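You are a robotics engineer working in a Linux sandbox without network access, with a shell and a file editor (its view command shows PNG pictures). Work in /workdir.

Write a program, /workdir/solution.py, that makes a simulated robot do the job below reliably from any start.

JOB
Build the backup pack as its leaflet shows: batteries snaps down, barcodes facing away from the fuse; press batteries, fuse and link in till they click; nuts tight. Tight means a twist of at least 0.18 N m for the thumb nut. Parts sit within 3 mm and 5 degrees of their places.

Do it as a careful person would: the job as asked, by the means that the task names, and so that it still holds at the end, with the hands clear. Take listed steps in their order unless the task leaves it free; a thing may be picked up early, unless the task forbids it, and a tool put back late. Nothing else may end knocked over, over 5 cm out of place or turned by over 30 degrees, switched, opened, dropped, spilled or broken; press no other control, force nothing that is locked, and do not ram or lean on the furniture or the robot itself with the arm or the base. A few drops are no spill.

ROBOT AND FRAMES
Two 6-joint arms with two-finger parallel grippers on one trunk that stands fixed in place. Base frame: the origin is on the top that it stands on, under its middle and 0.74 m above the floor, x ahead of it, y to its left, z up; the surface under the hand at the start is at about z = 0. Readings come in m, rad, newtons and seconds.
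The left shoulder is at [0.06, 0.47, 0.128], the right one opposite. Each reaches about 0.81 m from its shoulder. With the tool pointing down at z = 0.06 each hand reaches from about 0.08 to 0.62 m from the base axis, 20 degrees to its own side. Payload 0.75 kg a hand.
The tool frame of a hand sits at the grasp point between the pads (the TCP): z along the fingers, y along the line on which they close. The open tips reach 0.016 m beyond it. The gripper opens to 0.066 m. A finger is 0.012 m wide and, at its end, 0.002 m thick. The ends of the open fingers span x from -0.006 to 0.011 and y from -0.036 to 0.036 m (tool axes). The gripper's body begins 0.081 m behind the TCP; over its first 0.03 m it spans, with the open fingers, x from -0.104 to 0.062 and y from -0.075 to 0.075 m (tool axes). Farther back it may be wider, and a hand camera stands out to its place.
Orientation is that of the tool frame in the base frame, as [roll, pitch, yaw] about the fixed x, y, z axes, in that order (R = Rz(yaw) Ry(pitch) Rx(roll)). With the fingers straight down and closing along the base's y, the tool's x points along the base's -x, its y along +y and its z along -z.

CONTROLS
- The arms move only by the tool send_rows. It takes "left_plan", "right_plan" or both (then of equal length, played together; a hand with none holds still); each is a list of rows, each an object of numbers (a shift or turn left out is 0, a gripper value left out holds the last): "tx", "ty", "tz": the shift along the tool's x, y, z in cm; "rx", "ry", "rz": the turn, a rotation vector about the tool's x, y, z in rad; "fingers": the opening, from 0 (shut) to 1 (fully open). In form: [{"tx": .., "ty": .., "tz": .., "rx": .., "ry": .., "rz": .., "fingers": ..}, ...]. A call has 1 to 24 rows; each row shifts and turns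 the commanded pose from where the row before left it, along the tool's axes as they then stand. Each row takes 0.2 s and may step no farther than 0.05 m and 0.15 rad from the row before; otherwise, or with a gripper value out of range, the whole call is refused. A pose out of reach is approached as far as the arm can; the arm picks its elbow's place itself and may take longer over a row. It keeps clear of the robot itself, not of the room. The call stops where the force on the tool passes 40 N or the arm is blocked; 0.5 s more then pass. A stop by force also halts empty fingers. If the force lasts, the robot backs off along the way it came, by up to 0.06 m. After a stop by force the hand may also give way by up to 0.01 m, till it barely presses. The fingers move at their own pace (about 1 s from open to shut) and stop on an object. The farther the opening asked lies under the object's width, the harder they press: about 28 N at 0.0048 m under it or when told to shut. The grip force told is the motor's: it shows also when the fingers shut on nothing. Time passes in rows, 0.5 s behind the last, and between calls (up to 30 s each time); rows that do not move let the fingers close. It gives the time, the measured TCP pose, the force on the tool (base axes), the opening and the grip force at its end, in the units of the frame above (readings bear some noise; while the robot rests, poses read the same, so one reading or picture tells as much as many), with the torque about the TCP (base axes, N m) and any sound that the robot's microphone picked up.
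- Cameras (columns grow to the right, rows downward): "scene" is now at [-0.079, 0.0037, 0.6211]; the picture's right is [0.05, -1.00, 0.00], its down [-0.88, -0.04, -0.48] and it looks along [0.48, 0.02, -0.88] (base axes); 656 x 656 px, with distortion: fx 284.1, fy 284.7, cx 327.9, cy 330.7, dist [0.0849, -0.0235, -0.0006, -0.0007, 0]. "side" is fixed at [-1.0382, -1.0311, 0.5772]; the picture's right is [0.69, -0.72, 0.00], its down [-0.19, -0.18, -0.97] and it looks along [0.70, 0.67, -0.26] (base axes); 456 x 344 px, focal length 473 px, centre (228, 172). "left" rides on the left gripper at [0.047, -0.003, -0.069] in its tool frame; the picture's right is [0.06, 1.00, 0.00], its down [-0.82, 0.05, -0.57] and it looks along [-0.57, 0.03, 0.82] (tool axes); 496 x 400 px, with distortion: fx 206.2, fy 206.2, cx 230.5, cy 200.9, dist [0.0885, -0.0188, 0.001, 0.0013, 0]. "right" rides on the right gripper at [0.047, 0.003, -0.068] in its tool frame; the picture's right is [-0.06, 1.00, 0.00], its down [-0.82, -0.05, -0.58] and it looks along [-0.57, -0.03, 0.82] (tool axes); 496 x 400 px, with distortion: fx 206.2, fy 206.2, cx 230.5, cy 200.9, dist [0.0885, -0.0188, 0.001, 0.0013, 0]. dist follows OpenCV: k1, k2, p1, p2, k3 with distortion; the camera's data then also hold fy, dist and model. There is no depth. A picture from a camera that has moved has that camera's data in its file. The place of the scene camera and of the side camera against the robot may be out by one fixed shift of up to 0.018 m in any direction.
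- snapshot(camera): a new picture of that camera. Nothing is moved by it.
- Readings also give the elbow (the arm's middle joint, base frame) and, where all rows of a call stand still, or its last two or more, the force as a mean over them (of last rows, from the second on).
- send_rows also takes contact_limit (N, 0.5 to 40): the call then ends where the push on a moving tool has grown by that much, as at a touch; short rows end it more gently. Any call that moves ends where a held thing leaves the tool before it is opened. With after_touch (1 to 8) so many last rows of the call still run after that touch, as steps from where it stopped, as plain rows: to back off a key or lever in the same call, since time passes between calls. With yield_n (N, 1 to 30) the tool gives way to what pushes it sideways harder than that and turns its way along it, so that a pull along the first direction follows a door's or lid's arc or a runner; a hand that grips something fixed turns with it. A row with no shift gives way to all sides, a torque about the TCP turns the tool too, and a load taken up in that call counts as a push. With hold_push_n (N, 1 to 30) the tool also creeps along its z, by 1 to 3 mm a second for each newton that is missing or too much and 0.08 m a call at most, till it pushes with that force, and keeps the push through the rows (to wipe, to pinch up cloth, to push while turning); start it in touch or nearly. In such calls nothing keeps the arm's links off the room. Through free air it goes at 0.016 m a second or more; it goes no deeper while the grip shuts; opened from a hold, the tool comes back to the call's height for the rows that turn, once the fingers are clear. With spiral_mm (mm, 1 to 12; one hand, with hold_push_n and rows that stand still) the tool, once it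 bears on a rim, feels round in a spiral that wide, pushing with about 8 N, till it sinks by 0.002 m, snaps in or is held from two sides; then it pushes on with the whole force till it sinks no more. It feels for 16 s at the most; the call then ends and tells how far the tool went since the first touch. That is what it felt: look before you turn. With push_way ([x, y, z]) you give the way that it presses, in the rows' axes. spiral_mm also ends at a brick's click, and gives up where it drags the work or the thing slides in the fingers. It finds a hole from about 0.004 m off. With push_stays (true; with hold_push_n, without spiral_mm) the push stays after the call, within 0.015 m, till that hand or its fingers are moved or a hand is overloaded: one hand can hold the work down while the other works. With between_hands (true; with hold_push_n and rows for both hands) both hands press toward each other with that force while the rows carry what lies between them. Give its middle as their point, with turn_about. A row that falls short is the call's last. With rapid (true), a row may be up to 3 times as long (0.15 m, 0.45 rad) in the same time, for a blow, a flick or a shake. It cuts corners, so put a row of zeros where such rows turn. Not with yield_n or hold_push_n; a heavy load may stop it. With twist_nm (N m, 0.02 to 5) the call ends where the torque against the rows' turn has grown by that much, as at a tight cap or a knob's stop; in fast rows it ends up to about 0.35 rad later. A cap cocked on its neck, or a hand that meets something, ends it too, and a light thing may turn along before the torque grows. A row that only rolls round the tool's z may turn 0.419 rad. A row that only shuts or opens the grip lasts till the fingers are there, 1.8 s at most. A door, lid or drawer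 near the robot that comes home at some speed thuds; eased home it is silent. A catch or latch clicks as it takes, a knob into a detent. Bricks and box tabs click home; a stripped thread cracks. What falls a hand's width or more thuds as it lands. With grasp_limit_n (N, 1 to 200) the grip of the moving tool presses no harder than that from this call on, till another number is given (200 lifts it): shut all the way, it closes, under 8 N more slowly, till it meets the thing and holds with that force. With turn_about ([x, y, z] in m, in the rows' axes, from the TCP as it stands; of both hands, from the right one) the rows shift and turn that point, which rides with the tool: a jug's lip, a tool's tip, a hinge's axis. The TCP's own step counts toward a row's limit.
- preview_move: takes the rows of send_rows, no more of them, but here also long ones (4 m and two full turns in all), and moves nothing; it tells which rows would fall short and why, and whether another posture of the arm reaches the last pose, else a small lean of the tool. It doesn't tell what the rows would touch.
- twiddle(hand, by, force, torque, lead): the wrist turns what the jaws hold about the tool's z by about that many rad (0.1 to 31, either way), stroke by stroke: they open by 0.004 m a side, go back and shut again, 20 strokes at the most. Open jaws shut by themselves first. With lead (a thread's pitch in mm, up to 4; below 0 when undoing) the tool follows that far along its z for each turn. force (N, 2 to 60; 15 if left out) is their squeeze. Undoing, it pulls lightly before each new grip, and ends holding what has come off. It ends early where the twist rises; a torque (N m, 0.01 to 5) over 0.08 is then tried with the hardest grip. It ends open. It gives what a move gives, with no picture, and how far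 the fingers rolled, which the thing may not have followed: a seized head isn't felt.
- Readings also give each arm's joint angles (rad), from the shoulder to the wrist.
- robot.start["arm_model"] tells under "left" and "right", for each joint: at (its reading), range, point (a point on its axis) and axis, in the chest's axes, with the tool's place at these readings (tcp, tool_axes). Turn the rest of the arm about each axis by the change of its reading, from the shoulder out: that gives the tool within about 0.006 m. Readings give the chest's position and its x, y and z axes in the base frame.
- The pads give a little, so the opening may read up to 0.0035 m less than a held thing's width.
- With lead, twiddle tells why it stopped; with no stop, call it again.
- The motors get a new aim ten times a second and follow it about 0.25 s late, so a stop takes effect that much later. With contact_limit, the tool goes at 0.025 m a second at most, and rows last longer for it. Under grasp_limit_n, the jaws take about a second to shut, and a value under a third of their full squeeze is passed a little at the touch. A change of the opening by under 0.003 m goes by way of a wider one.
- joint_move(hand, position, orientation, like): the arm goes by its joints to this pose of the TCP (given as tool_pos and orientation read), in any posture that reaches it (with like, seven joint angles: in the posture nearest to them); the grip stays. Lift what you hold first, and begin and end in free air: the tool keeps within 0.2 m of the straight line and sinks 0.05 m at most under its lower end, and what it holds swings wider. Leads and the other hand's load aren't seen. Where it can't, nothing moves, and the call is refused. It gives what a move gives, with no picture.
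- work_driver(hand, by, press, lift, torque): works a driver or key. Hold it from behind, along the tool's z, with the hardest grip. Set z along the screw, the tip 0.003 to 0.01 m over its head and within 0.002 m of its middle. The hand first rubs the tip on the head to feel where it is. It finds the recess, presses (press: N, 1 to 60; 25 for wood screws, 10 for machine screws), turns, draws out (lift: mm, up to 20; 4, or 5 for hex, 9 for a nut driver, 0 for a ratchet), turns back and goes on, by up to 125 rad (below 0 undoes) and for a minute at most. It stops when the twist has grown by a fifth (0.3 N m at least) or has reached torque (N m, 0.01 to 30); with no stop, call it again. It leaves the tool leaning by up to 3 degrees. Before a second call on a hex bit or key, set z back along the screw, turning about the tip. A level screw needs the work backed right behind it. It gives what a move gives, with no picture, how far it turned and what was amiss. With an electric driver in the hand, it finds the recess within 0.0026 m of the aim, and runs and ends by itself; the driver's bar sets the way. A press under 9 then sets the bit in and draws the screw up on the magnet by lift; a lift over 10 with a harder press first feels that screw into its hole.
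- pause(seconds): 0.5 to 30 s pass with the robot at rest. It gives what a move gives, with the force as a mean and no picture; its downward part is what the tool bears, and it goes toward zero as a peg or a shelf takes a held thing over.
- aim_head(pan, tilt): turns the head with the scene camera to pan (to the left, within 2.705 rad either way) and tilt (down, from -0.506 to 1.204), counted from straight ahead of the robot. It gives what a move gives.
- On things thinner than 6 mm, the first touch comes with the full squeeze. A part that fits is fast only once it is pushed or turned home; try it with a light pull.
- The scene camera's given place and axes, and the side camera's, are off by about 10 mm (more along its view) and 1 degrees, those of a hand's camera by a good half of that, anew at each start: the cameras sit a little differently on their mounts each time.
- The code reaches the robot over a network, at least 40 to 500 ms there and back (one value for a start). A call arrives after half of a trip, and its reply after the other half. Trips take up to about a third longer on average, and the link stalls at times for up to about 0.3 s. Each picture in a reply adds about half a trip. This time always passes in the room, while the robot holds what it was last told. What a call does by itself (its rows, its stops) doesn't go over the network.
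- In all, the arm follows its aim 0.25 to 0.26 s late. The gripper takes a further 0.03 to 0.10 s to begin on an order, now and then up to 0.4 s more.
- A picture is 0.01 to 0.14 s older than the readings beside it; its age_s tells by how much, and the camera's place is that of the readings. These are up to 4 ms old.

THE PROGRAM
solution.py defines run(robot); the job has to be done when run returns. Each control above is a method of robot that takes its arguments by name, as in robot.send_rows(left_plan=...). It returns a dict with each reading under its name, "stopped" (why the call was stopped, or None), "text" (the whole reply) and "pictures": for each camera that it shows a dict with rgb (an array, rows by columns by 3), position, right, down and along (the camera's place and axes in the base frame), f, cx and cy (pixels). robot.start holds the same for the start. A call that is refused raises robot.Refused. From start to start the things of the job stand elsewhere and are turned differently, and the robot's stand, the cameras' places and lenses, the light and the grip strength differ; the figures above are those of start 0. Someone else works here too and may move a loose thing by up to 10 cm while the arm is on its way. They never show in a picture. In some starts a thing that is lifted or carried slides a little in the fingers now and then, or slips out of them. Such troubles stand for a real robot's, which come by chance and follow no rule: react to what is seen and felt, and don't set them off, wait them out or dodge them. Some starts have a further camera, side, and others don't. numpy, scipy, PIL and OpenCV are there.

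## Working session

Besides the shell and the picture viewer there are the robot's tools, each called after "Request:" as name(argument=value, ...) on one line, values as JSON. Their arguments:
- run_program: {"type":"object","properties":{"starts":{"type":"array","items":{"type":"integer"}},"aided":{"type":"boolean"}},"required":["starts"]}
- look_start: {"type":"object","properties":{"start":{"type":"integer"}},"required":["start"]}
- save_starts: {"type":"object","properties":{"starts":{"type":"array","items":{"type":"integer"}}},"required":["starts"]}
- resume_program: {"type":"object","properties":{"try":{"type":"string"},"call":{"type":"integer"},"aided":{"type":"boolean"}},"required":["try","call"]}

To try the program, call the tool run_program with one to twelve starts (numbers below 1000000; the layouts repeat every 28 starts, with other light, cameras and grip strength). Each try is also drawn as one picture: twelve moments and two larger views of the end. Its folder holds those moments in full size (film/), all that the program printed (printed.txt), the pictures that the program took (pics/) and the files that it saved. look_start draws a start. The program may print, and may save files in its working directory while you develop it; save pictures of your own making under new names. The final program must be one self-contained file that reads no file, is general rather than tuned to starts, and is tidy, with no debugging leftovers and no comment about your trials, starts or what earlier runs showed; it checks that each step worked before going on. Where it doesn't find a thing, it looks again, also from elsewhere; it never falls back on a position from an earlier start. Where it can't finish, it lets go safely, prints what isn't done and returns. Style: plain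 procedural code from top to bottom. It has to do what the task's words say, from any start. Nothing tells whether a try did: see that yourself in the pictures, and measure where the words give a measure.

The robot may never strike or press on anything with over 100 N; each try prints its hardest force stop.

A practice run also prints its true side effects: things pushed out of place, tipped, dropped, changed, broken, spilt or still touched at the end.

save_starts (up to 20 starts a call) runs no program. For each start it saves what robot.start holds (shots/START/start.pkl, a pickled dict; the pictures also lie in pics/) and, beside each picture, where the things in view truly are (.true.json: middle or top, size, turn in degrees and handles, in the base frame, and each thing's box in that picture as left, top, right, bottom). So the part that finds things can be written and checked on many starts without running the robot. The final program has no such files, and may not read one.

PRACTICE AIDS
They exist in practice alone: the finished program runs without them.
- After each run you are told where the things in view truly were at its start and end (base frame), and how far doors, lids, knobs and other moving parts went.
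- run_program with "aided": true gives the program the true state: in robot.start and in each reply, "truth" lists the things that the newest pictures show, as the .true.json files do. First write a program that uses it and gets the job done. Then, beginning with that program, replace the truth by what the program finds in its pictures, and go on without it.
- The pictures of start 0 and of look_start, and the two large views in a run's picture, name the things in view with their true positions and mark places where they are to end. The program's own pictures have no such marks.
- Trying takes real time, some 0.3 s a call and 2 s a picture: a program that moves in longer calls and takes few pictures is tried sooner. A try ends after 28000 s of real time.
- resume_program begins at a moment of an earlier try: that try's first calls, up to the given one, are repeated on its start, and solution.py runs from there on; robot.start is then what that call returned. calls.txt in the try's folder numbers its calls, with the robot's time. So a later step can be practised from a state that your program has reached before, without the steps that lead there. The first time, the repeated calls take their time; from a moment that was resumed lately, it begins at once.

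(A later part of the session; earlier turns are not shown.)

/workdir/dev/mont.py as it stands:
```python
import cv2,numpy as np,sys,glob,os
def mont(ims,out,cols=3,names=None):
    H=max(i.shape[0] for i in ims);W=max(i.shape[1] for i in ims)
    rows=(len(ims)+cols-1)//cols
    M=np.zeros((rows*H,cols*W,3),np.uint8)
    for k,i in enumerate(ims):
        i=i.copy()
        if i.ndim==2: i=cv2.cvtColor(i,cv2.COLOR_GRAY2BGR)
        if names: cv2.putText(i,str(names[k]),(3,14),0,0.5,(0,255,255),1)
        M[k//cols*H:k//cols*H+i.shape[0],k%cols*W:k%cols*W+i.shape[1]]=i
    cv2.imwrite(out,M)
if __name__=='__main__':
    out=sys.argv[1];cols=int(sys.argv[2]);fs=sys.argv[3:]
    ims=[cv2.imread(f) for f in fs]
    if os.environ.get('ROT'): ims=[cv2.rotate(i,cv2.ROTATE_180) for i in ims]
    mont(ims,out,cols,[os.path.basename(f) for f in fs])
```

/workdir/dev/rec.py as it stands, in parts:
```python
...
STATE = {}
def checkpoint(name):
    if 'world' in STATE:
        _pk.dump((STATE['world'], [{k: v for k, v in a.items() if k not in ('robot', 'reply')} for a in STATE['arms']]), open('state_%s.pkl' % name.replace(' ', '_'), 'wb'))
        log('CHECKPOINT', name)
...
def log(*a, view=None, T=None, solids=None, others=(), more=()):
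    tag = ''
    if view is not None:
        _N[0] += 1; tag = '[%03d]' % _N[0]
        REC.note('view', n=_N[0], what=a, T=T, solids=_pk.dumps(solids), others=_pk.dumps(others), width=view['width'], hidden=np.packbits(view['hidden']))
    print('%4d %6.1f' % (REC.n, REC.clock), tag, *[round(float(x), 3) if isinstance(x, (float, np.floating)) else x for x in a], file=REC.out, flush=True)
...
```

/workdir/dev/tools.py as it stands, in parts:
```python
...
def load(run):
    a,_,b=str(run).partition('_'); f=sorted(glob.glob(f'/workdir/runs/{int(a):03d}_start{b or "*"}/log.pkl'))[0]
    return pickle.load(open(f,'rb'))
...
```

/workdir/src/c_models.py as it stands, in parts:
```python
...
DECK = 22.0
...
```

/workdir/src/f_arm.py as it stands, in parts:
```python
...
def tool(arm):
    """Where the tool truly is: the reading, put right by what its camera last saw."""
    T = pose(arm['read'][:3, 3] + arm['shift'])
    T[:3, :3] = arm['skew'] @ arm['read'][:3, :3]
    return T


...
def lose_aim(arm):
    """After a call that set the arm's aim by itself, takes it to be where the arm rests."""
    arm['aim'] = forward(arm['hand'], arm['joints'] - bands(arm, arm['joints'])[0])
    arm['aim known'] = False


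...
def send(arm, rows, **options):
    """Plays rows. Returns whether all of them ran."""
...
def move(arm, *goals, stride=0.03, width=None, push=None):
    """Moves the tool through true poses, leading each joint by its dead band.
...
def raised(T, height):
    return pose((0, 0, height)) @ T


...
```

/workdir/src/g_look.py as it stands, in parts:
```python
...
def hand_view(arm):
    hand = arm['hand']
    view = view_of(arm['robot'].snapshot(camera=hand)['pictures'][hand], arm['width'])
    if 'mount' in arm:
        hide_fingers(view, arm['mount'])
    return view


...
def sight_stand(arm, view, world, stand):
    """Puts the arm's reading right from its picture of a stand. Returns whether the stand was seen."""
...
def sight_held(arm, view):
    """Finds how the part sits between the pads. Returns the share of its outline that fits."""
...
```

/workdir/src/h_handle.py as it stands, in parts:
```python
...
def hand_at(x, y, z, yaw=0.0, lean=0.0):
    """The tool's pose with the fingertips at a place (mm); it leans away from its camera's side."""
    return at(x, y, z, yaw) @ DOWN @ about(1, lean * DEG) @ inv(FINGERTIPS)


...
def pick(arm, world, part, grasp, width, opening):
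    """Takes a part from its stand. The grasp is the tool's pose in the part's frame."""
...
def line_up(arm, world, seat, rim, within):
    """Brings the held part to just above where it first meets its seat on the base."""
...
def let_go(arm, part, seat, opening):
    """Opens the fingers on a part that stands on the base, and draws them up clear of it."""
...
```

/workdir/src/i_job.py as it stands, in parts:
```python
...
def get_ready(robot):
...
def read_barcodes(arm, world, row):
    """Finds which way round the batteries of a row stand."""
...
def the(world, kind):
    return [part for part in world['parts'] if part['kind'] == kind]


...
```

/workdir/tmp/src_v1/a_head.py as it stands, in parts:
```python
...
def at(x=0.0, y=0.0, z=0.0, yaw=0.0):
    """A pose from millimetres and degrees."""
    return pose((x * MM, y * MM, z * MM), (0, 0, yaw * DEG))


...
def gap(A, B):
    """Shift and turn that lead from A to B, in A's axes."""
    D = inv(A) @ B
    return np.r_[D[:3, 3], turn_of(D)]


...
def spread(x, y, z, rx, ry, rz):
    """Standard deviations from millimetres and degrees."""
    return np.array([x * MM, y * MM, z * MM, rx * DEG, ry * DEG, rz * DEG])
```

```bash
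cd /workdir; cat src/h_handle.py src/i_job.py; cat dev/mk.sh dev/rec.py dev/x6.py dev/ov.py
```

```text
# ---------------------------------------------------------------- picking and placing

# The tool's axes in a thing's frame: fingers down, closing along x, the camera on the robot's side.
DOWN = np.array([[0, -1, 0, 0], [-1, 0, 0, 0], [0, 0, -1, 0], [0, 0, 0, 1.0]])
FINGERTIPS = at(3, 0, 16)
HEIGHTS = {'battery': BATTERY_HEIGHT, 'plate': 23, 'nut': 15, 'fuse': 34, 'link': 37}
CLEAR_HEIGHT = 0.105


def hand_at(x, y, z, yaw=0.0, lean=0.0):
    """The tool's pose with the fingertips at a place (mm); it leans away from its camera's side."""
    return at(x, y, z, yaw) @ DOWN @ about(1, lean * DEG) @ inv(FINGERTIPS)


def lowest(arm, T):
    """How high the lowest point of the fingers and their load is, with the tool at T."""
    return min((T @ FINGERTIPS)[2, 3], (T @ arm['held']['at'])[2, 3] if arm['held'] else 1)


def travel(arm, world, stand, goal, width=None):
    """Takes the tool up, across and down to a pose near a stand."""
    here = tool(arm)
    if not arm['aim known']:
        move(arm, raised(here, max(CLEAR_HEIGHT - lowest(arm, here), 0.02)), stride=0.02)
        regain_aim(arm)
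    before = arm['shift'], arm['skew']
    start = as_read(arm, raised(tool(arm), max(CLEAR_HEIGHT - lowest(arm, tool(arm)), 0)))
    known = arm['errors']
    arm['shift'], arm['skew'] = known.get(error_key(arm, world, stand, goal), known.get(stand, (np.zeros(3), before[1])))
    start[:3, 3] += arm['shift']
    start[:3, :3] = arm['skew'] @ start[:3, :3]
    goals = [start, raised(goal, max(CLEAR_HEIGHT - lowest(arm, goal), 0))]
    for k, T in enumerate(goals):
        wrist = wrist_of(arm['hand'], as_read(arm, T))
        top = np.sqrt(max(EASY_REACH ** 2 - wrist[0] ** 2 - wrist[1] ** 2, 0))
        floor = (tool(arm), goal)[k][2, 3] - T[2, 3]
        goals[k] = raised(T, max(min(top - wrist[2], 0), floor))
    if not move(arm, *goals, goal, width=width):
        raise Trouble(f"the {arm['hand']} hand can't get to the {stand}")


def look(arm, world, stand):
    view = hand_view(arm)
    if not sight_stand(arm, view, world, stand):
        raise Trouble(f'the {stand} is not in sight')
    return view


def off_by(arm, goal):
    """How far the tool is from a pose, sideways, with its tilt counted in."""
    return np.linalg.norm((tool(arm) - goal)[:2, 3]) + 0.1 * np.linalg.norm(gap(goal, tool(arm))[3:])


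def pick(arm, world, part, grasp, width, opening):
    """Takes a part from its stand. The grasp is the tool's pose in the part's frame."""
    stand = part['on']
    above = HEIGHTS[part['kind']] * MM - (grasp @ FINGERTIPS)[2, 3]
    goal = world[stand] @ part['at'] @ grasp
    first = error_key(arm, world, stand, goal) not in arm['errors']
    travel(arm, world, stand, raised(goal, above + (0.035 if first else 0.018)), opening * MM)
    for _ in range(3):
        view = look(arm, world, stand)
        seen, share = sight_part(arm, view, world, part)
        if share < 0.45:
            raise Trouble(f"the {part['kind']} is not where it was")
        goal = world[stand] @ seen @ grasp
        if off_by(arm, goal) < 0.006 and not first:
            break
        first = False
        move(arm, raised(goal, above + 0.018), stride=0.015)
    settle(arm, raised(goal, above + 0.003), (opening - width) / 2 * MM - 0.0015)
    move(arm, goal, stride=0.008, push=0)
    log('at grasp', gap(goal, tool(arm)) / spread(1, 1, 1, 1, 1, 1), arm['force'])
    grip(arm, 0)
    log('gripped', arm['width'] * 1000, gap(goal, tool(arm)) / spread(1, 1, 1, 1, 1, 1), arm['force'])
    if not -3.5 < arm['width'] / MM - width < 2:
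        raise Trouble(f"the fingers did not close on the {part['kind']}")
    miss = gap(goal @ PADS, tool(arm) @ PADS) * [1, 0, 1, 0, 1, 0]
    part.update(on='hand', at=PADS @ inv(pose(miss[:3], miss[3:])) @ inv(grasp @ PADS), width=arm['width'])
    arm['held'] = part
    move(arm, raised(tool(arm), 0.022), stride=0.008, push=0)


def line_up(arm, world, seat, rim, within):
    """Brings the held part to just above where it first meets its seat on the base."""
    part = arm['held']
    goal = world['base'] @ seat @ inv(part['at'])
    first = error_key(arm, world, 'base', goal) not in arm['errors']
    travel(arm, world, 'base', raised(goal, rim + (0.03 if first else 0.014)))
    for _ in range(4):
        if abs(arm['width'] - part['width']) > 0.003:
            raise Trouble(f"the {part['kind']} has slipped out of the fingers")
        view = hand_view(arm)
        sight_held(arm, view)
        if not sight_stand(arm, view, world, 'base'):
            raise Trouble('the base is not in sight')
        goal = world['base'] @ seat @ inv(part['at'])
        if off_by(arm, goal) < 0.005 and not first:
            break
        first = False
        move(arm, raised(goal, rim + 0.012), stride=0.015)
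    settle(arm, raised(goal, rim + 0.0025), within, stride=0.005)
    return goal


def let_go(arm, part, seat, opening):
    """Opens the fingers on a part that stands on the base, and draws them up clear of it."""
    move(arm, tool(arm), push=0)
    grip(arm, opening * MM)
    arm['held'] = None
    part.update(on='base', at=seat)
    move(arm, raised(tool(arm), 0.035), stride=0.012, push=0)


def plug_in(arm, world, seat, rim, opening):
    """Puts the held part into its socket and presses it till it clicks."""
    part = arm['held']
    arm['heard'] = ''
    for _ in range(3):
        goal = line_up(arm, world, seat, rim, 0.0013)
        move(arm, raised(goal, 0.003), stride=0.004, push=3)
        left = (tool(arm) - goal)[2, 3]
        log('entered', gap(world['base'] @ seat, tool(arm) @ part['at']) / spread(1, 1, 1, 1, 1, 1), arm['force'])
        if left < rim - 0.0035:
            break
        move(arm, raised(tool(arm), 0.015), stride=0.008, push=0)
    else:
        raise Trouble(f"the {part['kind']} does not go into its socket")
    for force in (13, 19, 25):
        move(arm, raised(tool(arm), (goal - tool(arm))[2, 3]), stride=0.004, push=force)
        log('pressed', force, gap(world['base'] @ seat, tool(arm) @ part['at']) / spread(1, 1, 1, 1, 1, 1), arm['force'], arm['heard'])
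        if arm['heard']:
            break
    let_go(arm, part, seat, opening)

# ---------------------------------------------------------------- the job

ROUGH_PLACES = {'base': (0.16, 0.0), 'battery board': (0.16, 0.28), 'parts board': (0.16, -0.24)}
RELAY = at(3, -52, DECK)


def park(arm):
    here = tool(arm)
    rest = upright(0.25, -0.33 * SIDE[arm['hand']], -90 * DEG) @ hand_at(0, 0, 150)
    height = max(here[2, 3], rest[2, 3])
    up = max(CLEAR_HEIGHT - lowest(arm, here), 0)
    wrist = wrist_of(arm['hand'], arm['read'])
    top = np.sqrt(max(EASY_REACH ** 2 - wrist[0] ** 2 - wrist[1] ** 2, 0))
    move(arm, raised(here, max(min(up, top - wrist[2]), 0)), raised(rest, height - rest[2, 3]), rest, stride=0.04)
    if not arm['aim known']:
        regain_aim(arm)


def near_shoulder(arm, world, part, limit):
    place = (world[part['on']] @ part['at'])[:3, 3]
    return np.hypot(*(place - shoulder(arm['hand']))[:2]) < limit


def get_ready(robot):
    world = dict(parts=[dict(kind=kind, on=stand, at=T) for stand in STOCK for kind, T in STOCK[stand]])
    view = view_of(robot.start['pictures']['scene'])
    for stand, (x, y) in ROUGH_PLACES.items():
        world[stand] = find_stand(view, world, stand, upright(x, y, -90 * DEG))
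    arms = [new_arm(robot, hand) for hand in ('left', 'right')]
    for arm in arms:
        park(arm)
        calibrate(arm)
    return world, arms


def read_barcodes(arm, world, row):
    """Finds which way round the batteries of a row stand."""
    goal = world['battery board'] @ row[1]['at'] @ hand_at(0, 0, 85)
    travel(arm, world, 'battery board', goal, 0.04)
    view = look(arm, world, 'battery board')
    if off_by(arm, goal) > 0.008:
        move(arm, raised(goal, -0.01))
        view = look(arm, world, 'battery board')
    for part in row:
        seen, share = sight_part(arm, view, world, part)
        tint = label_tint(arm, view, world['battery board'] @ seen)
        log('tint', tint)
        if tint < 0.45:
            part['at'] = part['at'] @ at(yaw=180)


def fit_battery(arm, world, part, socket):
    turned = part['at'][0, 0] < 0
    if near_shoulder(arm, world, part, 0.158):
        grasp, width, opening = hand_at(-4 if turned else 4, 0, 34, -90, 25), 16.9, 26
    else:
        grasp, width, opening = hand_at(0, 0, 30, 180 if turned else 0), 26.1, 38
    pick(arm, world, part, grasp, width, opening)
    plug_in(arm, world, at(*socket, DECK), 0.0117, width + 8)


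def fit_batteries(arm, world):
    batteries = [part for part in world['parts'] if part['kind'] == 'battery']
    for first in (0, 3):
        row = batteries[first:first + 3]
        read_barcodes(arm, world, row)
        for k in (1, 0, 2):
            fit_battery(arm, world, row[k], SOCKETS[first + 2 - k])
            checkpoint('battery%d' % (first + k))
    park(arm)


def the(world, kind):
    return [part for part in world['parts'] if part['kind'] == kind]


def fit_plate(arm, world):
    plate, = the(world, 'plate')
    seat = at(0, STUDS[0][1], SHOULDER)
    pick(arm, world, plate, hand_at(0, 0, 9), 59.6, 66)
    goal = line_up(arm, world, seat, (STUD_TOP - SHOULDER) * MM, 0.0008)
    checkpoint('plate over')
    move(arm, goal, stride=0.003, push=2)
    log('entered', gap(world['base'] @ seat, tool(arm) @ plate['at']) / spread(1, 1, 1, 1, 1, 1), arm['force'])
    let_go(arm, plate, seat, 66)
    view = look(arm, world, 'base')
    sight_part(arm, view, world, plate, spread(2, 2, 5, 3, 3, 2))
#!/bin/bash
# mk.sh X.py [state.pkl]
cd /workdir; cat src/[a-z]_*.py dev/$1 dev/rec.py > solution.py
if [ -n "$2" ]; then echo "BLOB='$(base64 -w0 $2)'" >> solution.py; fi
python3 -m py_compile solution.py


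# ---- development only: record every call ----
import pickle as _pk, os as _os
np.set_printoptions(precision=2, suppress=True, linewidth=200)
_N = [0]
STATE = {}
def checkpoint(name):
    if 'world' in STATE:
        _pk.dump((STATE['world'], [{k: v for k, v in a.items() if k not in ('robot', 'reply')} for a in STATE['arms']]), open('state_%s.pkl' % name.replace(' ', '_'), 'wb'))
        log('CHECKPOINT', name)
def restore(robot, blob):
    import base64
    world, arms = _pk.loads(base64.b64decode(blob))
    for a in arms:
        a['robot'] = robot
        if a['hand'] + '_tool_pos' in robot.start: take_reading(a, robot.start)
    STATE.update(world=world, arms=arms)
    return world, arms
def log(*a, view=None, T=None, solids=None, others=(), more=()):
    tag = ''
    if view is not None:
        _N[0] += 1; tag = '[%03d]' % _N[0]
        REC.note('view', n=_N[0], what=a, T=T, solids=_pk.dumps(solids), others=_pk.dumps(others), width=view['width'], hidden=np.packbits(view['hidden']))
    print('%4d %6.1f' % (REC.n, REC.clock), tag, *[round(float(x), 3) if isinstance(x, (float, np.floating)) else x for x in a], file=REC.out, flush=True)
class _Rec:
    def __init__(s, robot):
        s._r = robot; s.start = robot.start; s.Refused = robot.Refused; s.log = [('start', {}, s._pack(robot.start))]; s.n = 0; s.clock = 0
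        s.out = open('log.txt', 'w')
    def _pack(s, r):
        r = dict(r); pics = {}
        for c, p in r.get('pictures', {}).items():
            p = dict(p); p['png'] = cv2.imencode('.jpg', p.pop('rgb'), [cv2.IMWRITE_JPEG_QUALITY, 97, cv2.IMWRITE_JPEG_SAMPLING_FACTOR, cv2.IMWRITE_JPEG_SAMPLING_FACTOR_444])[1]; pics[c] = p
        r['pictures'] = pics
        return r
    def note(s, kind, **kw):
        s.log.append(('note', dict(kw, kind=kind), {}))
    def __getattr__(s, n):
        def f(**kw):
            r = getattr(s._r, n)(**kw); s.log.append((n, kw, s._pack(r))); s.n += 1; s.clock = r.get('clock', s.clock)
            extra = [l for l in r['text'].split('\n') if not l.startswith(('clock', 'left_', 'right_', 'chest', 'head pan', 'taken', 'left joints', 'right joints'))]
            if extra or r.get('stopped'): print('%4d %6.1f   >' % (s.n, s.clock), n, r.get('stopped'), extra, file=s.out, flush=True)
            return r
        return f
_run = run
REC = None
def run(robot):
    global REC
    REC = _Rec(robot)
    try:
        _run(REC)
    finally:
        _pk.dump(REC.log, open('log.pkl', 'wb'))

def run(robot):
    world,arms=get_ready(robot); STATE.update(world=world,arms=arms); L,R=arms
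    checkpoint('ready')
    fit_batteries(L,world); checkpoint('batteries')
    fit_plate(R,world); checkpoint('plate')
"""ov.py run n1 n2 ... : overlays into tmp/m.png"""
import sys,os; sys.path.insert(0,'/workdir/dev')
from tools import *
exec(src('a','b','c','d','e'))
def noted(run):
    L=load(run); out={}; pic=None
    for n,kw,r in L[1:]:
        if n=='snapshot': pic=list(r['pictures'].values())[0]
        if n=='note' and kw['kind']=='view': out[kw['n']]=(pic,kw)
    return out
def un(x): return pickle.loads(x) if isinstance(x,bytes) else x
def view_n(N,n):
    pic,kw=N[n]; v=view_of(unpack(pic),kw['width']); v['hidden']=np.unpackbits(kw['hidden'])[:v['hidden'].size].reshape(v['hidden'].shape)
    return v,kw['T'],un(kw['solids']),un(kw['others'])
if __name__=='__main__':
    N=noted(sys.argv[1]); ims=[]; s=float(os.environ.get('S',1.3)); crop=eval(os.environ.get('CROP','None'))
    for a in sys.argv[2:]:
        items=[]
        for n,c in zip(a.split('+'),[(0,255,0),(255,0,255),(0,255,255),(255,255,0)]):
            v,T,so,ot=view_n(N,int(n))
            if T is not None and not os.environ.get('RAW'): items.append((T,outline(v,T,so,placed(inv(T),ot)),c))
        v['hidden'][:]=0
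        ims.append(draw(globals(),v,items,s=s,rot=v['width'] is not None,crop=crop))
    mont(ims,'/workdir/tmp/m.png',int(os.environ.get('C',min(len(ims),2 if len(ims)==4 else 3))),sys.argv[2:])
```

```bash
cd /workdir; ls runs runs/013_start20 runs/013_start20/film; cat dev/tools.py; tail -40 runs/013_start20/log.txt | cut -c1-260
```

```text
runs:
003_start0
004_start0
005_start4
005_start5
006_start4
007_start4
007_start5
008_start4
009_start4
010_start4
011_start20
012_start4
013_start20

runs/013_start20:
calls.txt
film
film.png
log.pkl
log.txt
pics
printed.txt
solution.py
state_battery0.pkl
state_battery1.pkl
state_battery2.pkl
state_ready.pkl

runs/013_start20/film:
00_0s.png
01_12s.png
02_30s.png
03_41s.png
04_52s.png
05_64s.png
06_82s.png
07_94s.png
08_106s.png
09_119s.png
10_140s.png
11_150s.png
import pickle,numpy as np,cv2,glob,sys
sys.path.insert(0,'/workdir/dev')
from mont import mont
from scipy.spatial.transform import Rotation as Rot
np.set_printoptions(precision=4,suppress=True,linewidth=200)
def load(run):
    a,_,b=str(run).partition('_'); f=sorted(glob.glob(f'/workdir/runs/{int(a):03d}_start{b or "*"}/log.pkl'))[0]
    return pickle.load(open(f,'rb'))
def unpack(p):
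    p=dict(p); p['rgb']=cv2.imdecode(p.pop('png'),1); return p
def views(run):
    """(tag, hand, picture, last reading, note)"""
    L=load(run); out=[]; last=L[0][2]; note={}
    for n,kw,r in L[1:]:
        if n=='note': note=kw
        elif n=='snapshot':
            c=kw['camera']; out.append((note.get('tag'),c,unpack(r['pictures'][c]),last,note))
        elif 'left_tool_pos' in r: last=r
    return out
def bgr(p,g=1.0):
    i=p['rgb'][:,:,::-1].copy()
    return (255*(i/255.)**g).astype(np.uint8)
def src(*names):
    return '\n'.join(open(f).read() for n in names for f in sorted(glob.glob(f'/workdir/src/{n}*.py')))
def draw(G,view,items,s=2,gam=0.7,rot=True,crop=None):
    """items: (T, marks, colour)"""
    i=np.clip(view['rgb'][:,:,::-1]*0.5,0,1)**gam*255
    i[view['hidden']>0]*=[1,0.8,0.8]
    i=cv2.resize(i.astype(np.uint8),None,fx=s,fy=s,interpolation=cv2.INTER_CUBIC)
    for T,m,c in items:
        if len(m['points'])==0: continue
        px=G['project'](view,G['carry'](T,m['points']))
        for u,v in (px+0.5)*s-0.5: cv2.circle(i,(int(round(u*8)),int(round(v*8))),6,c,-1,cv2.LINE_AA,3)
    if crop is not None: i=i[int(crop[1]*s):int(crop[3]*s),int(crop[0]*s):int(crop[2]*s)]
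    return cv2.rotate(i,cv2.ROTATE_180) if rot else i
  59   92.0  settle [-0.62 -0.54 -0.59  0.1  -0.12  0.01]
  60   93.8  entered [ 0.17  0.82  5.75  0.35 -0.39  0.18] [0.5 1.6 7.9]
  61   96.1   > send_rows None ['heard: snap']
  61   96.1  pressed 13 [ 0.    0.77  1.35  0.46 -0.56  0.01] [-0.6  1.7 17.5] snap
  64  100.2  CHECKPOINT battery0
  66  103.8 [024] sight battery board 0.828 288 [ 5.98 -1.55  1.49 -0.05 -1.34 -0.08]
  66  103.8 [025] part battery 1.0 50 [ 0.08  0.13 -0.02 -0.05 -0.14 -0.17]
  68  105.8 [026] sight battery board 0.815 295 [ 0.25 -0.02 -0.16  0.02  0.06 -0.12]
  68  105.8 [027] part battery 1.0 50 [ 0.1   0.11 -0.02 -0.04 -0.18  0.03]
  69  107.7  settle [ 0.96 -0.24  0.94  0.17  0.04 -0.4 ]
  70  109.3  at grasp [ 0.09  0.89  0.53 -0.03  0.22  0.23] [0.2 0.2 0.5]
  71  110.8  gripped 25.0 [ 0.21  1.39  0.93 -0.03  0.33  0.23] [ 0.7 -1.2  2.1]
  74  117.0 [028] held battery 0.981 51 [-0.72  0.06  0.05  0.   -1.2   0.05]
  74  117.0 [029] sight base 0.949 337 [-1.92  1.14  0.77 -0.09  0.51 -0.24]
  75  119.2  settle [ 1.4   0.17  2.32 -0.24 -0.13 -0.13]
  76  120.4  settle [ 0.08  0.57 -3.12 -0.02 -0.02 -0.01]
  77  122.4  entered [-0.05  0.59  5.13 -0.09 -0.14 -0.1 ] [-0.1 -1.5  8.2]
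  78  124.6   > send_rows None ['heard: snap']
  78  124.6  pressed 13 [ 0.02  0.6   0.23 -0.08 -0.24 -0.38] [-0.1  0.9 14.3] snap
  81  128.7  CHECKPOINT battery2
  83  132.3 [030] sight battery board 0.941 321 [-7.4  -0.05  0.15 -0.1   1.38 -0.12]
  83  132.3 [031] part battery 0.96 48 [-0.01 -0.21  0.02 -0.23 -0.04 -0.2 ]
  83  132.3  tints [0.23 0.35]
  83  132.3  tint 0.653
  83  132.3 [032] part battery 1.0 35 [ 0.25  0.1   0.   -0.02 -0.17  0.1 ]
  83  132.3  tints [0.22 0.35]
  83  132.3  tint 0.638
  83  132.3 [033] part battery 1.0 32 [ 0.09 -0.01 -0.    0.05 -0.03 -0.05]
  83  132.3  tints [0.02 0.37]
  83  132.3  tint 0.046
  85  135.0 [034] sight battery board 0.934 342 [-0.09  0.52  0.13  0.06  0.04  0.26]
  85  135.0 [035] part battery 1.0 50 [ 0.06  0.14 -0.01 -0.03 -0.05 -0.19]
  86  136.9  settle [ 0.97  1.33  0.22 -0.23  0.    0.28]
  87  138.6  at grasp [ 1.06  1.02 -0.08 -0.   -0.11  0.39] [ 0.  -0.4  1.7]
  88  139.8  gripped 25.0 [ 0.96  1.13  0.62 -0.23  0.12  0.22] [-0.7 -0.5  5. ]
  91  145.2 [036] held battery 0.96 48 [-0.65 -0.15 -0.02  0.16 -1.26 -0.01]
  91  145.2 [037] sight base 0.99 400 [0.41 0.44 0.5  0.43 0.01 0.25]
  92  147.1  settle [ 1.77  2.35  3.27 -0.66  0.05  0.17]
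  93  148.3  settle [ 1.67  0.46  0.66 -0.04  0.05  0.28]
  94  149.5   > send_rows stopped in row 2 (left hand): the held thing left the tool; the commanded pose is now the measured one ['stopped in row 2 (left hand): the held thing left the tool; the commanded pose is now the measured one']
```

View /workdir/runs/013_start20/film.png

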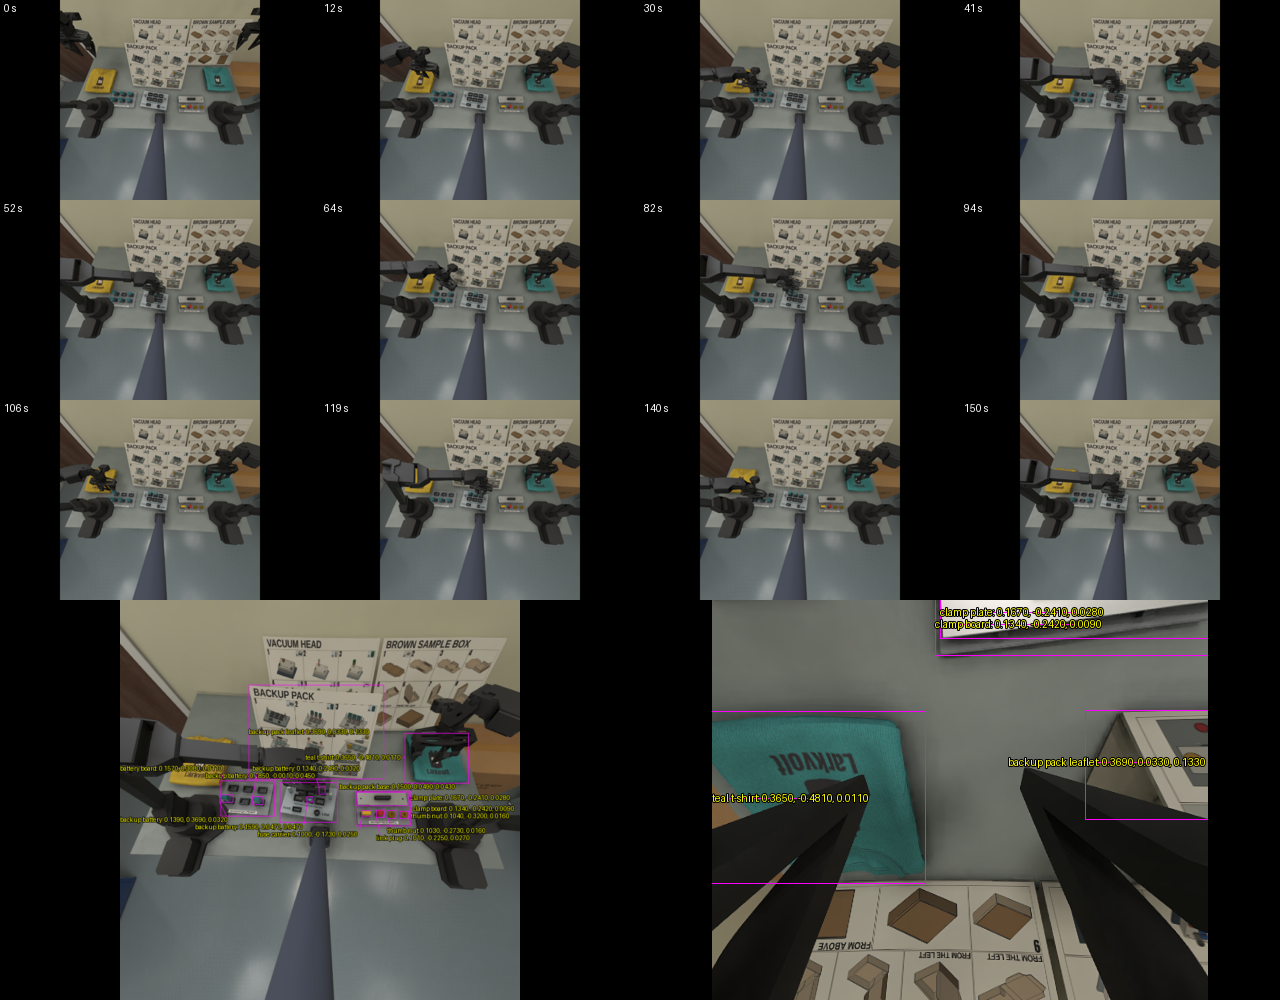

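```bash
cd /workdir; python3 - <<'E'
import sys; sys.path.insert(0,'dev')
from tools import *
L=load('13_20'); k=0
for n,kw,r in L[1:]:
    if n=='note': continue
    k+=1
    if k>=86 and 'left_tool_pos' in r: print(k,n,r['clock'],r['left_tool_pos'],r['left_grip_width'],r['left_grasp_force'],r['left_contact_force'], len(kw.get('left_plan',[])))
print(L[-1][2]['text'])
E
cat runs/013_start20/printed.txt | tail -30; CROP="(130,100,340,330)" S=2.5 python3 dev/ov.py 13_20 16 20 36
```

```text
86 send_rows 136.9 [0.1382, 0.315, 0.0772] 0.0379 0.1 [-0.4, -0.5, 1.6] 3
87 send_rows 138.6 [0.1381, 0.3147, 0.056] 0.0379 0.1 [0.0, -0.4, 1.7] 4
88 send_rows 139.8 [0.1382, 0.3148, 0.0553] 0.025 30.0 [-0.7, -0.5, 5.0] 1
89 send_rows 141.4 [0.1382, 0.3156, 0.0768] 0.025 30.4 [0.4, 1.0, -1.5] 4
90 send_rows 145.2 [0.1546, 0.0581, 0.0932] 0.025 29.8 [0.4, -0.8, 0.9] 15
92 send_rows 147.1 [0.1531, 0.0587, 0.0802] 0.025 30.1 [-1.0, 0.2, 0.1] 3
93 send_rows 148.3 [0.153, 0.0568, 0.0828] 0.0256 0.1 [0.1, -0.5, -1.1] 2
94 send_rows 149.5 [0.1537, 0.0552, 0.083] 0.0 23.7 [-0.1, -2.0, 0.7] 2
clock: 149.5
left_tool_pos: [0.1537, 0.0552, 0.083]
left_orientation: [3.121, -0.075, 3.03]
left_contact_force: [-0.1, -2.0, 0.7]
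left_moment: [0.0, 0.02, 0.03]
left_grip_width: 0.0
left_grasp_force: 23.7
left_joint angles: [1.318, 0.335, 0.0, 1.611, 0.068, 1.244, 1.183]
left_elbow: [0.0972, 0.3186, 0.3903]
right_tool_pos: [0.2531, -0.3309, 0.1659]
right_orientation: [-3.138, 0.0, 3.14]
right_contact_force: [-0.6, -0.1, 0.1]
right_moment: [-0.01, -0.02, 0.01]
right_grip_width: 0.0655
right_grasp_force: 0.1
right_joint angles: [0.627, -0.377, 0.0, 2.159, -0.003, 1.361, 0.628]
right_elbow: [0.014, -0.5048, 0.4305]
left joints allow a turn about the tool's z of: [4.189, -1.745]
chest position: [-0.0, -0.0, 0.128]
chest axes: [[1.0, 0.0, 0.0], [0.0, 1.0, 0.0], [0.0, 0.0, 1.0]]
head pan, tilt: [0.04, 1.201]
stopped in row 2 (left hand): the held thing left the tool; the commanded pose is now the measured one
Traceback (most recent call last):
  File "solution.py", line 1043, in run
    _run(REC)
    ~~~~^^^^^
  File "solution.py", line 991, in run
    fit_batteries(L,world); checkpoint('batteries')
    ~~~~~~~~~~~~~^^^^^^^^^
  File "solution.py", line 967, in fit_batteries
    fit_battery(arm, world, row[k], SOCKETS[first + 2 - k])
    ~~~~~~~~~~~^^^^^^^^^^^^^^^^^^^^^^^^^^^^^^^^^^^^^^^^^^^^
  File "solution.py", line 958, in fit_battery
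    plug_in(arm, world, at(*socket, DECK), 0.0117, width + 8)
    ~~~~~~~^^^^^^^^^^^^^^^^^^^^^^^^^^^^^^^^^^^^^^^^^^^^^^^^^^
  File "solution.py", line 884, in plug_in
    goal = line_up(arm, world, seat, rim, 0.0013)
  File "solution.py", line 866, in line_up
    settle(arm, raised(goal, rim + 0.0025), within, stride=0.005)
    ~~~~~~^^^^^^^^^^^^^^^^^^^^^^^^^^^^^^^^^^^^^^^^^^^^^^^^^^^^^^^
  File "solution.py", line 622, in settle
    raise Trouble(f"the {arm['hand']} hand can't get to its place")
<run_path>.Trouble: the left hand can't get to its place
```

View /workdir/tmp/m.png

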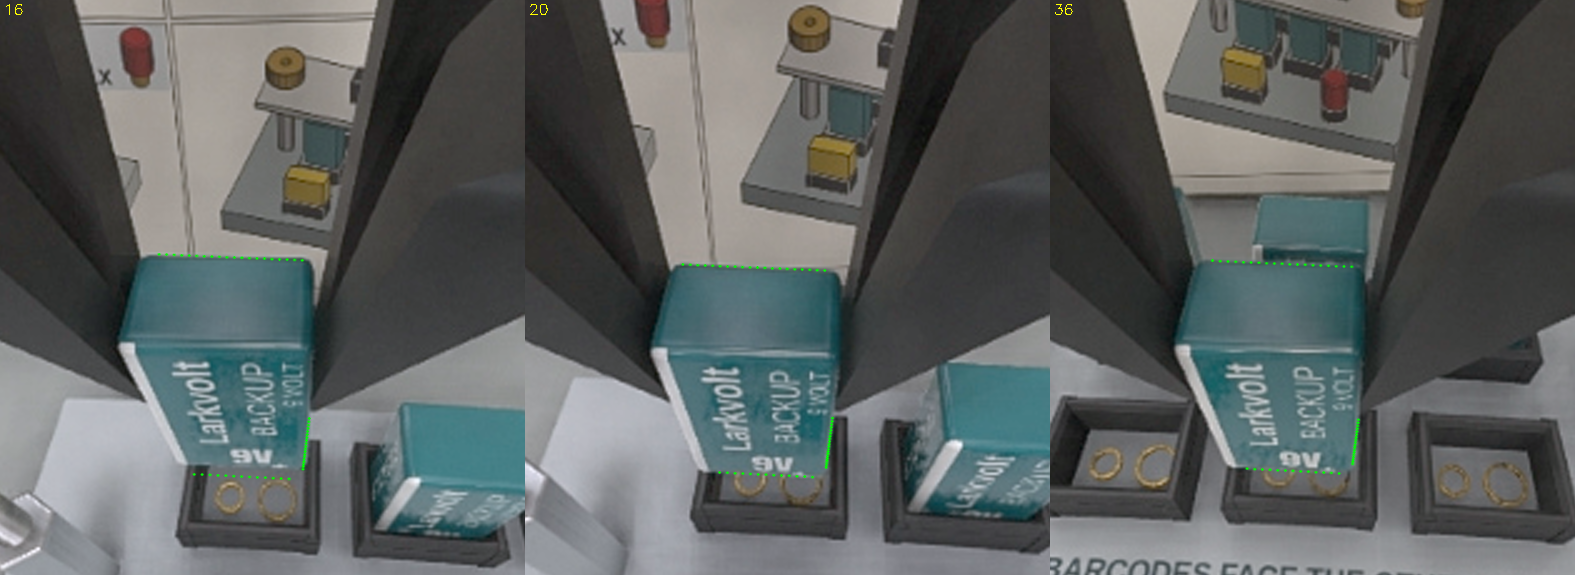

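```bash
cd /workdir; sed -n 1,75p runs/013_start20/log.txt | cut -c1-170; cat shots/20/pics/000_scene.true.json | python3 -c "
import json,sys
for t in json.load(sys.stdin): print(t)" | cut -c1-250
```

```text
   6    8.3  calibrate 0.997
  12   16.7  calibrate 0.983
  12   16.7  CHECKPOINT ready
  14   19.2 [001] sight battery board 0.949 431 [-8.89  2.13  3.15 -3.07  0.54  1.12]
  16   21.3 [002] sight battery board 0.867 383 [ 1.73 -0.26  0.45  0.13 -0.32  0.07]
  16   21.3 [003] part battery 1.0 52 [-0.07 -0.2   0.01 -0.23 -0.08 -0.09]
  16   21.3  tints [0.2  0.32]
  16   21.3  tint 0.623
  16   21.3 [004] part battery 1.0 47 [-0.03  0.09 -0.02 -0.02 -0.06 -0.01]
  16   21.3  tints [0.02 0.42]
  16   21.3  tint 0.037
  16   21.3 [005] part battery 1.0 34 [ 0.13  0.   -0.    0.05 -0.02  0.42]
  16   21.3  tints [0.19 0.3 ]
  16   21.3  tint 0.625
  18   23.7 [006] sight battery board 0.949 464 [-0.31  0.29  0.28 -0.02  0.06  0.04]
  18   23.7 [007] part battery 1.0 68 [ 0.19 -0.01 -0.01  0.16 -0.22  0.13]
  19   25.7  settle [ 0.24  0.4   0.86 -0.11  0.15  0.7 ]
  20   27.3  at grasp [-0.69 -0.37  0.35 -0.16  0.22 -0.33] [0.7 0.  0.4]
  21   28.5  gripped 25.0 [ 0.32 -0.21  1.25 -0.04  0.34 -0.45] [ 0.7 -0.3  5.2]
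  25   38.4 [008] held battery 1.0 73 [-0.51  0.01 -0.11 -0.08 -1.26  0.02]
  25   38.4 [009] sight base 0.96 410 [-6.91 10.31  1.29 -0.29  1.2  -0.32]
  27   40.6 [010] held battery 0.959 70 [ 0.28 -0.03 -0.29  0.01 -0.46 -0.02]
  27   40.6 [011] sight base 0.955 358 [-0.03 -0.15 -0.08 -0.17 -0.06  0.23]
  28   42.8  settle [ 1.01 -0.1   0.19 -0.08  0.16  0.13]
  29   44.6  entered [ 1.12  1.55 10.67  0.44 -0.74  0.53] [-1.3  4.1 16.9]
  32   48.0 [012] held battery 1.0 73 [-0.   -0.03 -0.12  0.08 -1.34 -0.13]
  32   48.0 [013] sight base 0.919 351 [ 0.21 -0.17  0.08 -0.12 -0.03  0.01]
  33   50.3  settle [-0.35 -0.88  0.24 -0.03 -0.08 -0.35]
  34   52.1  entered [-0.3  -0.27  5.96  0.28 -0.17 -0.51] [0.3 2.1 7.5]
  35   54.4   > send_rows None ['heard: snap']
  35   54.4  pressed 13 [-0.14  0.06  0.56  0.28 -0.17 -0.57] [-1.8  1.4 15.4] snap
  38   58.4  CHECKPOINT battery1
  41   66.2 [014] sight battery board 0.871 318 [-2.39  1.02  0.31 -0.03  0.42 -0.04]
  41   66.2 [015] part battery 1.0 49 [-0.    0.04 -0.02 -0.   -0.02 -0.08]
  42   68.2  settle [ 0.25  0.73 -0.22  0.22 -0.18 -0.01]
  43   69.8  at grasp [ 0.46  1.12  1.98 -0.07 -0.07  0.05] [-0.2 -0.1  1.1]
  44   71.1  gripped 25.2 [ 1.08  1.6   2.58 -0.3  -0.01  0.11] [0.5 0.6 2.1]
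  47   76.0 [016] held battery 0.808 42 [ 0.2  -0.13 -0.19  0.18  0.59 -0.13]
  47   76.0 [017] sight base 0.918 412 [ 1.16 -0.45  0.77 -0.14 -0.27 -0.06]
  49   78.3 [018] held battery 0.788 41 [ 0.29 -0.06 -0.24  0.12  0.88 -0.13]
  49   78.3 [019] sight base 0.913 409 [-0.08  0.28 -0.39  0.17  0.06  0.09]
  50   80.2  settle [-0.06 -0.64 -0.71  0.06  0.07  0.14]
  51   82.1  entered [ 1.    0.33  9.6   0.38 -0.47  0.08] [-1.4  3.2 14.7]
  54   85.8 [020] held battery 1.0 53 [ 0.08  0.35  1.84 -0.16 -3.24  0.09]
  54   85.8 [021] sight base 0.906 403 [-0.32  0.27 -0.13  0.1   0.03  0.01]
  56   87.6 [022] held battery 1.0 53 [-0.04  0.12  0.11 -0.02 -0.07  0.01]
  56   87.6 [023] sight base 0.914 417 [ 0.51 -0.48  0.29 -0.08 -0.17 -0.06]
  57   89.6  settle [ 1.06  0.83  0.17 -0.02  0.39  0.02]
  58   90.8  settle [-1.09 -1.18 -1.31  0.15 -0.12  0.01]
  59   92.0  settle [-0.62 -0.54 -0.59  0.1  -0.12  0.01]
  60   93.8  entered [ 0.17  0.82  5.75  0.35 -0.39  0.18] [0.5 1.6 7.9]
  61   96.1   > send_rows None ['heard: snap']
  61   96.1  pressed 13 [ 0.    0.77  1.35  0.46 -0.56  0.01] [-0.6  1.7 17.5] snap
  64  100.2  CHECKPOINT battery0
  66  103.8 [024] sight battery board 0.828 288 [ 5.98 -1.55  1.49 -0.05 -1.34 -0.08]
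  66  103.8 [025] part battery 1.0 50 [ 0.08  0.13 -0.02 -0.05 -0.14 -0.17]
  68  105.8 [026] sight battery board 0.815 295 [ 0.25 -0.02 -0.16  0.02  0.06 -0.12]
  68  105.8 [027] part battery 1.0 50 [ 0.1   0.11 -0.02 -0.04 -0.18  0.03]
  69  107.7  settle [ 0.96 -0.24  0.94  0.17  0.04 -0.4 ]
  70  109.3  at grasp [ 0.09  0.89  0.53 -0.03  0.22  0.23] [0.2 0.2 0.5]
  71  110.8  gripped 25.0 [ 0.21  1.39  0.93 -0.03  0.33  0.23] [ 0.7 -1.2  2.1]
  74  117.0 [028] held battery 0.981 51 [-0.72  0.06  0.05  0.   -1.2   0.05]
  74  117.0 [029] sight base 0.949 337 [-1.92  1.14  0.77 -0.09  0.51 -0.24]
  75  119.2  settle [ 1.4   0.17  2.32 -0.24 -0.13 -0.13]
  76  120.4  settle [ 0.08  0.57 -3.12 -0.02 -0.02 -0.01]
  77  122.4  entered [-0.05  0.59  5.13 -0.09 -0.14 -0.1 ] [-0.1 -1.5  8.2]
  78  124.6   > send_rows None ['heard: snap']
  78  124.6  pressed 13 [ 0.02  0.6   0.23 -0.08 -0.24 -0.38] [-0.1  0.9 14.3] snap
  81  128.7  CHECKPOINT battery2
  83  132.3 [030] sight battery board 0.941 321 [-7.4  -0.05  0.15 -0.1   1.38 -0.12]
  83  132.3 [031] part battery 0.96 48 [-0.01 -0.21  0.02 -0.23 -0.04 -0.2 ]
  83  132.3  tints [0.23 0.35]
  83  132.3  tint 0.653
  83  132.3 [032] part battery 1.0 35 [ 0.25  0.1   0.   -0.02 -0.17  0.1 ]
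  83  132.3  tints [0.22 0.35]
time_s
things
```

```bash
cd /workdir; cat > dev/x7.py <<'E'

def run(robot):
    world,arms=get_ready(robot); STATE.update(world=world,arms=arms); L,R=arms
    checkpoint('ready')
    row=the(world,'battery')[:3]
    read_barcodes(L,world,row)
    part=row[0]
    pick(L,world,part,hand_at(0,0,30),26.1,38)
    checkpoint('picked')
    seat=at(0,41,DECK)
    for off,sp,f in [((2.5,0),5,4),((0,2.5),5,4),((-2.5,0),5,4),((0,-2.5),5,4),((2,2),8,4),((-3,-3),8,4),((0,3),4,6),((3,-2),6,14)]:
        goal=line_up(L,world,seat@at(*off),0.0117,0.0013)
        move(L,raised(goal,0.0097),stride=0.004,push=0)
        log('touch',off, gap(world['base'] @ seat, tool(L) @ part['at']) / spread(1, 1, 1, 1, 1, 1), L['force'])
        send(L,[{}]*3,hold_push_n=f,spiral_mm=sp); lose_aim(L)
        log('spiral',sp,f, gap(world['base'] @ seat, tool(L) @ part['at']) / spread(1, 1, 1, 1, 1, 1), L['force'])
        v=hand_view(L); sight_held(L,v); sight_stand(L,v,world,'base')
        log('seen', gap(world['base'] @ seat, tool(L) @ part['at']) / spread(1, 1, 1, 1, 1, 1), L['force'])
        if L['heard']: break
    let_go(L,part,seat,34)
E
dev/mk.sh x7.py
```

```text
(no output)
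```

Request:
run_program(starts=[4], aided=true)

```text
start 4: the program ran to its end; ended at 192 s after 89 calls; force stops 0; side effects: none; picture: runs/014_start4/film.png
truly, at the start (base frame, m): backup pack base middle [0.172, 0.007, 0.043], turned -78.0 degrees; clamp plate middle [0.179, -0.235, 0.028], turned -93.0 degrees; backup battery middle [0.194, 0.347, 0.032], turned -88.0 degrees; backup battery middle [0.196, 0.287, 0.032], turned 92.0 degrees; backup battery middle [0.198, 0.227, 0.032], turned -88.0 degrees; backup battery middle [0.139, 0.345, 0.032], turned 92.0 degrees; backup battery middle [0.141, 0.285, 0.032], turned -88.0 degrees; backup battery middle [0.143, 0.225, 0.032], turned -88.0 degrees; thumb nut middle [0.112, -0.262, 0.016], turned 87.0 degrees; thumb nut middle [0.11, -0.309, 0.016], turned 87.0 degrees; fuse carrier middle [0.117, -0.162, 0.025], turned -93.0 degrees; link plug middle [0.114, -0.214, 0.027], turned 87.0 degrees; backup pack leaflet middle [0.39, 0.035, 0.133], turned -88.0 degrees; clamp board middle [0.146, -0.233, 0.009], turned -93.0 degrees; battery board middle [0.161, 0.286, 0.011], turned -88.0 degrees; vacuum head leaflet middle [0.621, 0.02, 0.133], turned -90.0 degrees
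truly, at the end (base frame, m): backup pack base middle [0.172, 0.007, 0.043], turned -78.0 degrees; clamp plate middle [0.179, -0.235, 0.028], turned -93.0 degrees; backup battery middle [0.194, 0.347, 0.032], turned -88.0 degrees; backup battery middle [0.196, 0.287, 0.032], turned 92.0 degrees; backup battery middle [0.22, 0.017, 0.047], turned -79.0 degrees; backup battery middle [0.139, 0.345, 0.032], turned 92.0 degrees; backup battery middle [0.141, 0.285, 0.032], turned -88.0 degrees; backup battery middle [0.143, 0.225, 0.032], turned -88.0 degrees; thumb nut middle [0.112, -0.262, 0.016], turned 87.0 degrees; thumb nut middle [0.11, -0.309, 0.016], turned 87.0 degrees; fuse carrier middle [0.117, -0.162, 0.025], turned -93.0 degrees; link plug middle [0.114, -0.214, 0.027], turned 87.0 degrees; backup pack leaflet middle [0.39, 0.035, 0.133], turned -88.0 degrees; clamp board middle [0.146, -0.233, 0.009], turned -93.0 degrees; teal t-shirt middle [0.365, -0.481, 0.011], its own corners (two of the hem, then the upper outer ends) [[0.485, -0.457, 0.013], [0.483, -0.522, 0.009], [0.397, -0.551, 0.009], [0.398, -0.408, 0.011]], the middle of its top edge [0.49, -0.478, 0.008], 28% lying open; battery board middle [0.161, 0.286, 0.011], turned -88.0 degrees
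```

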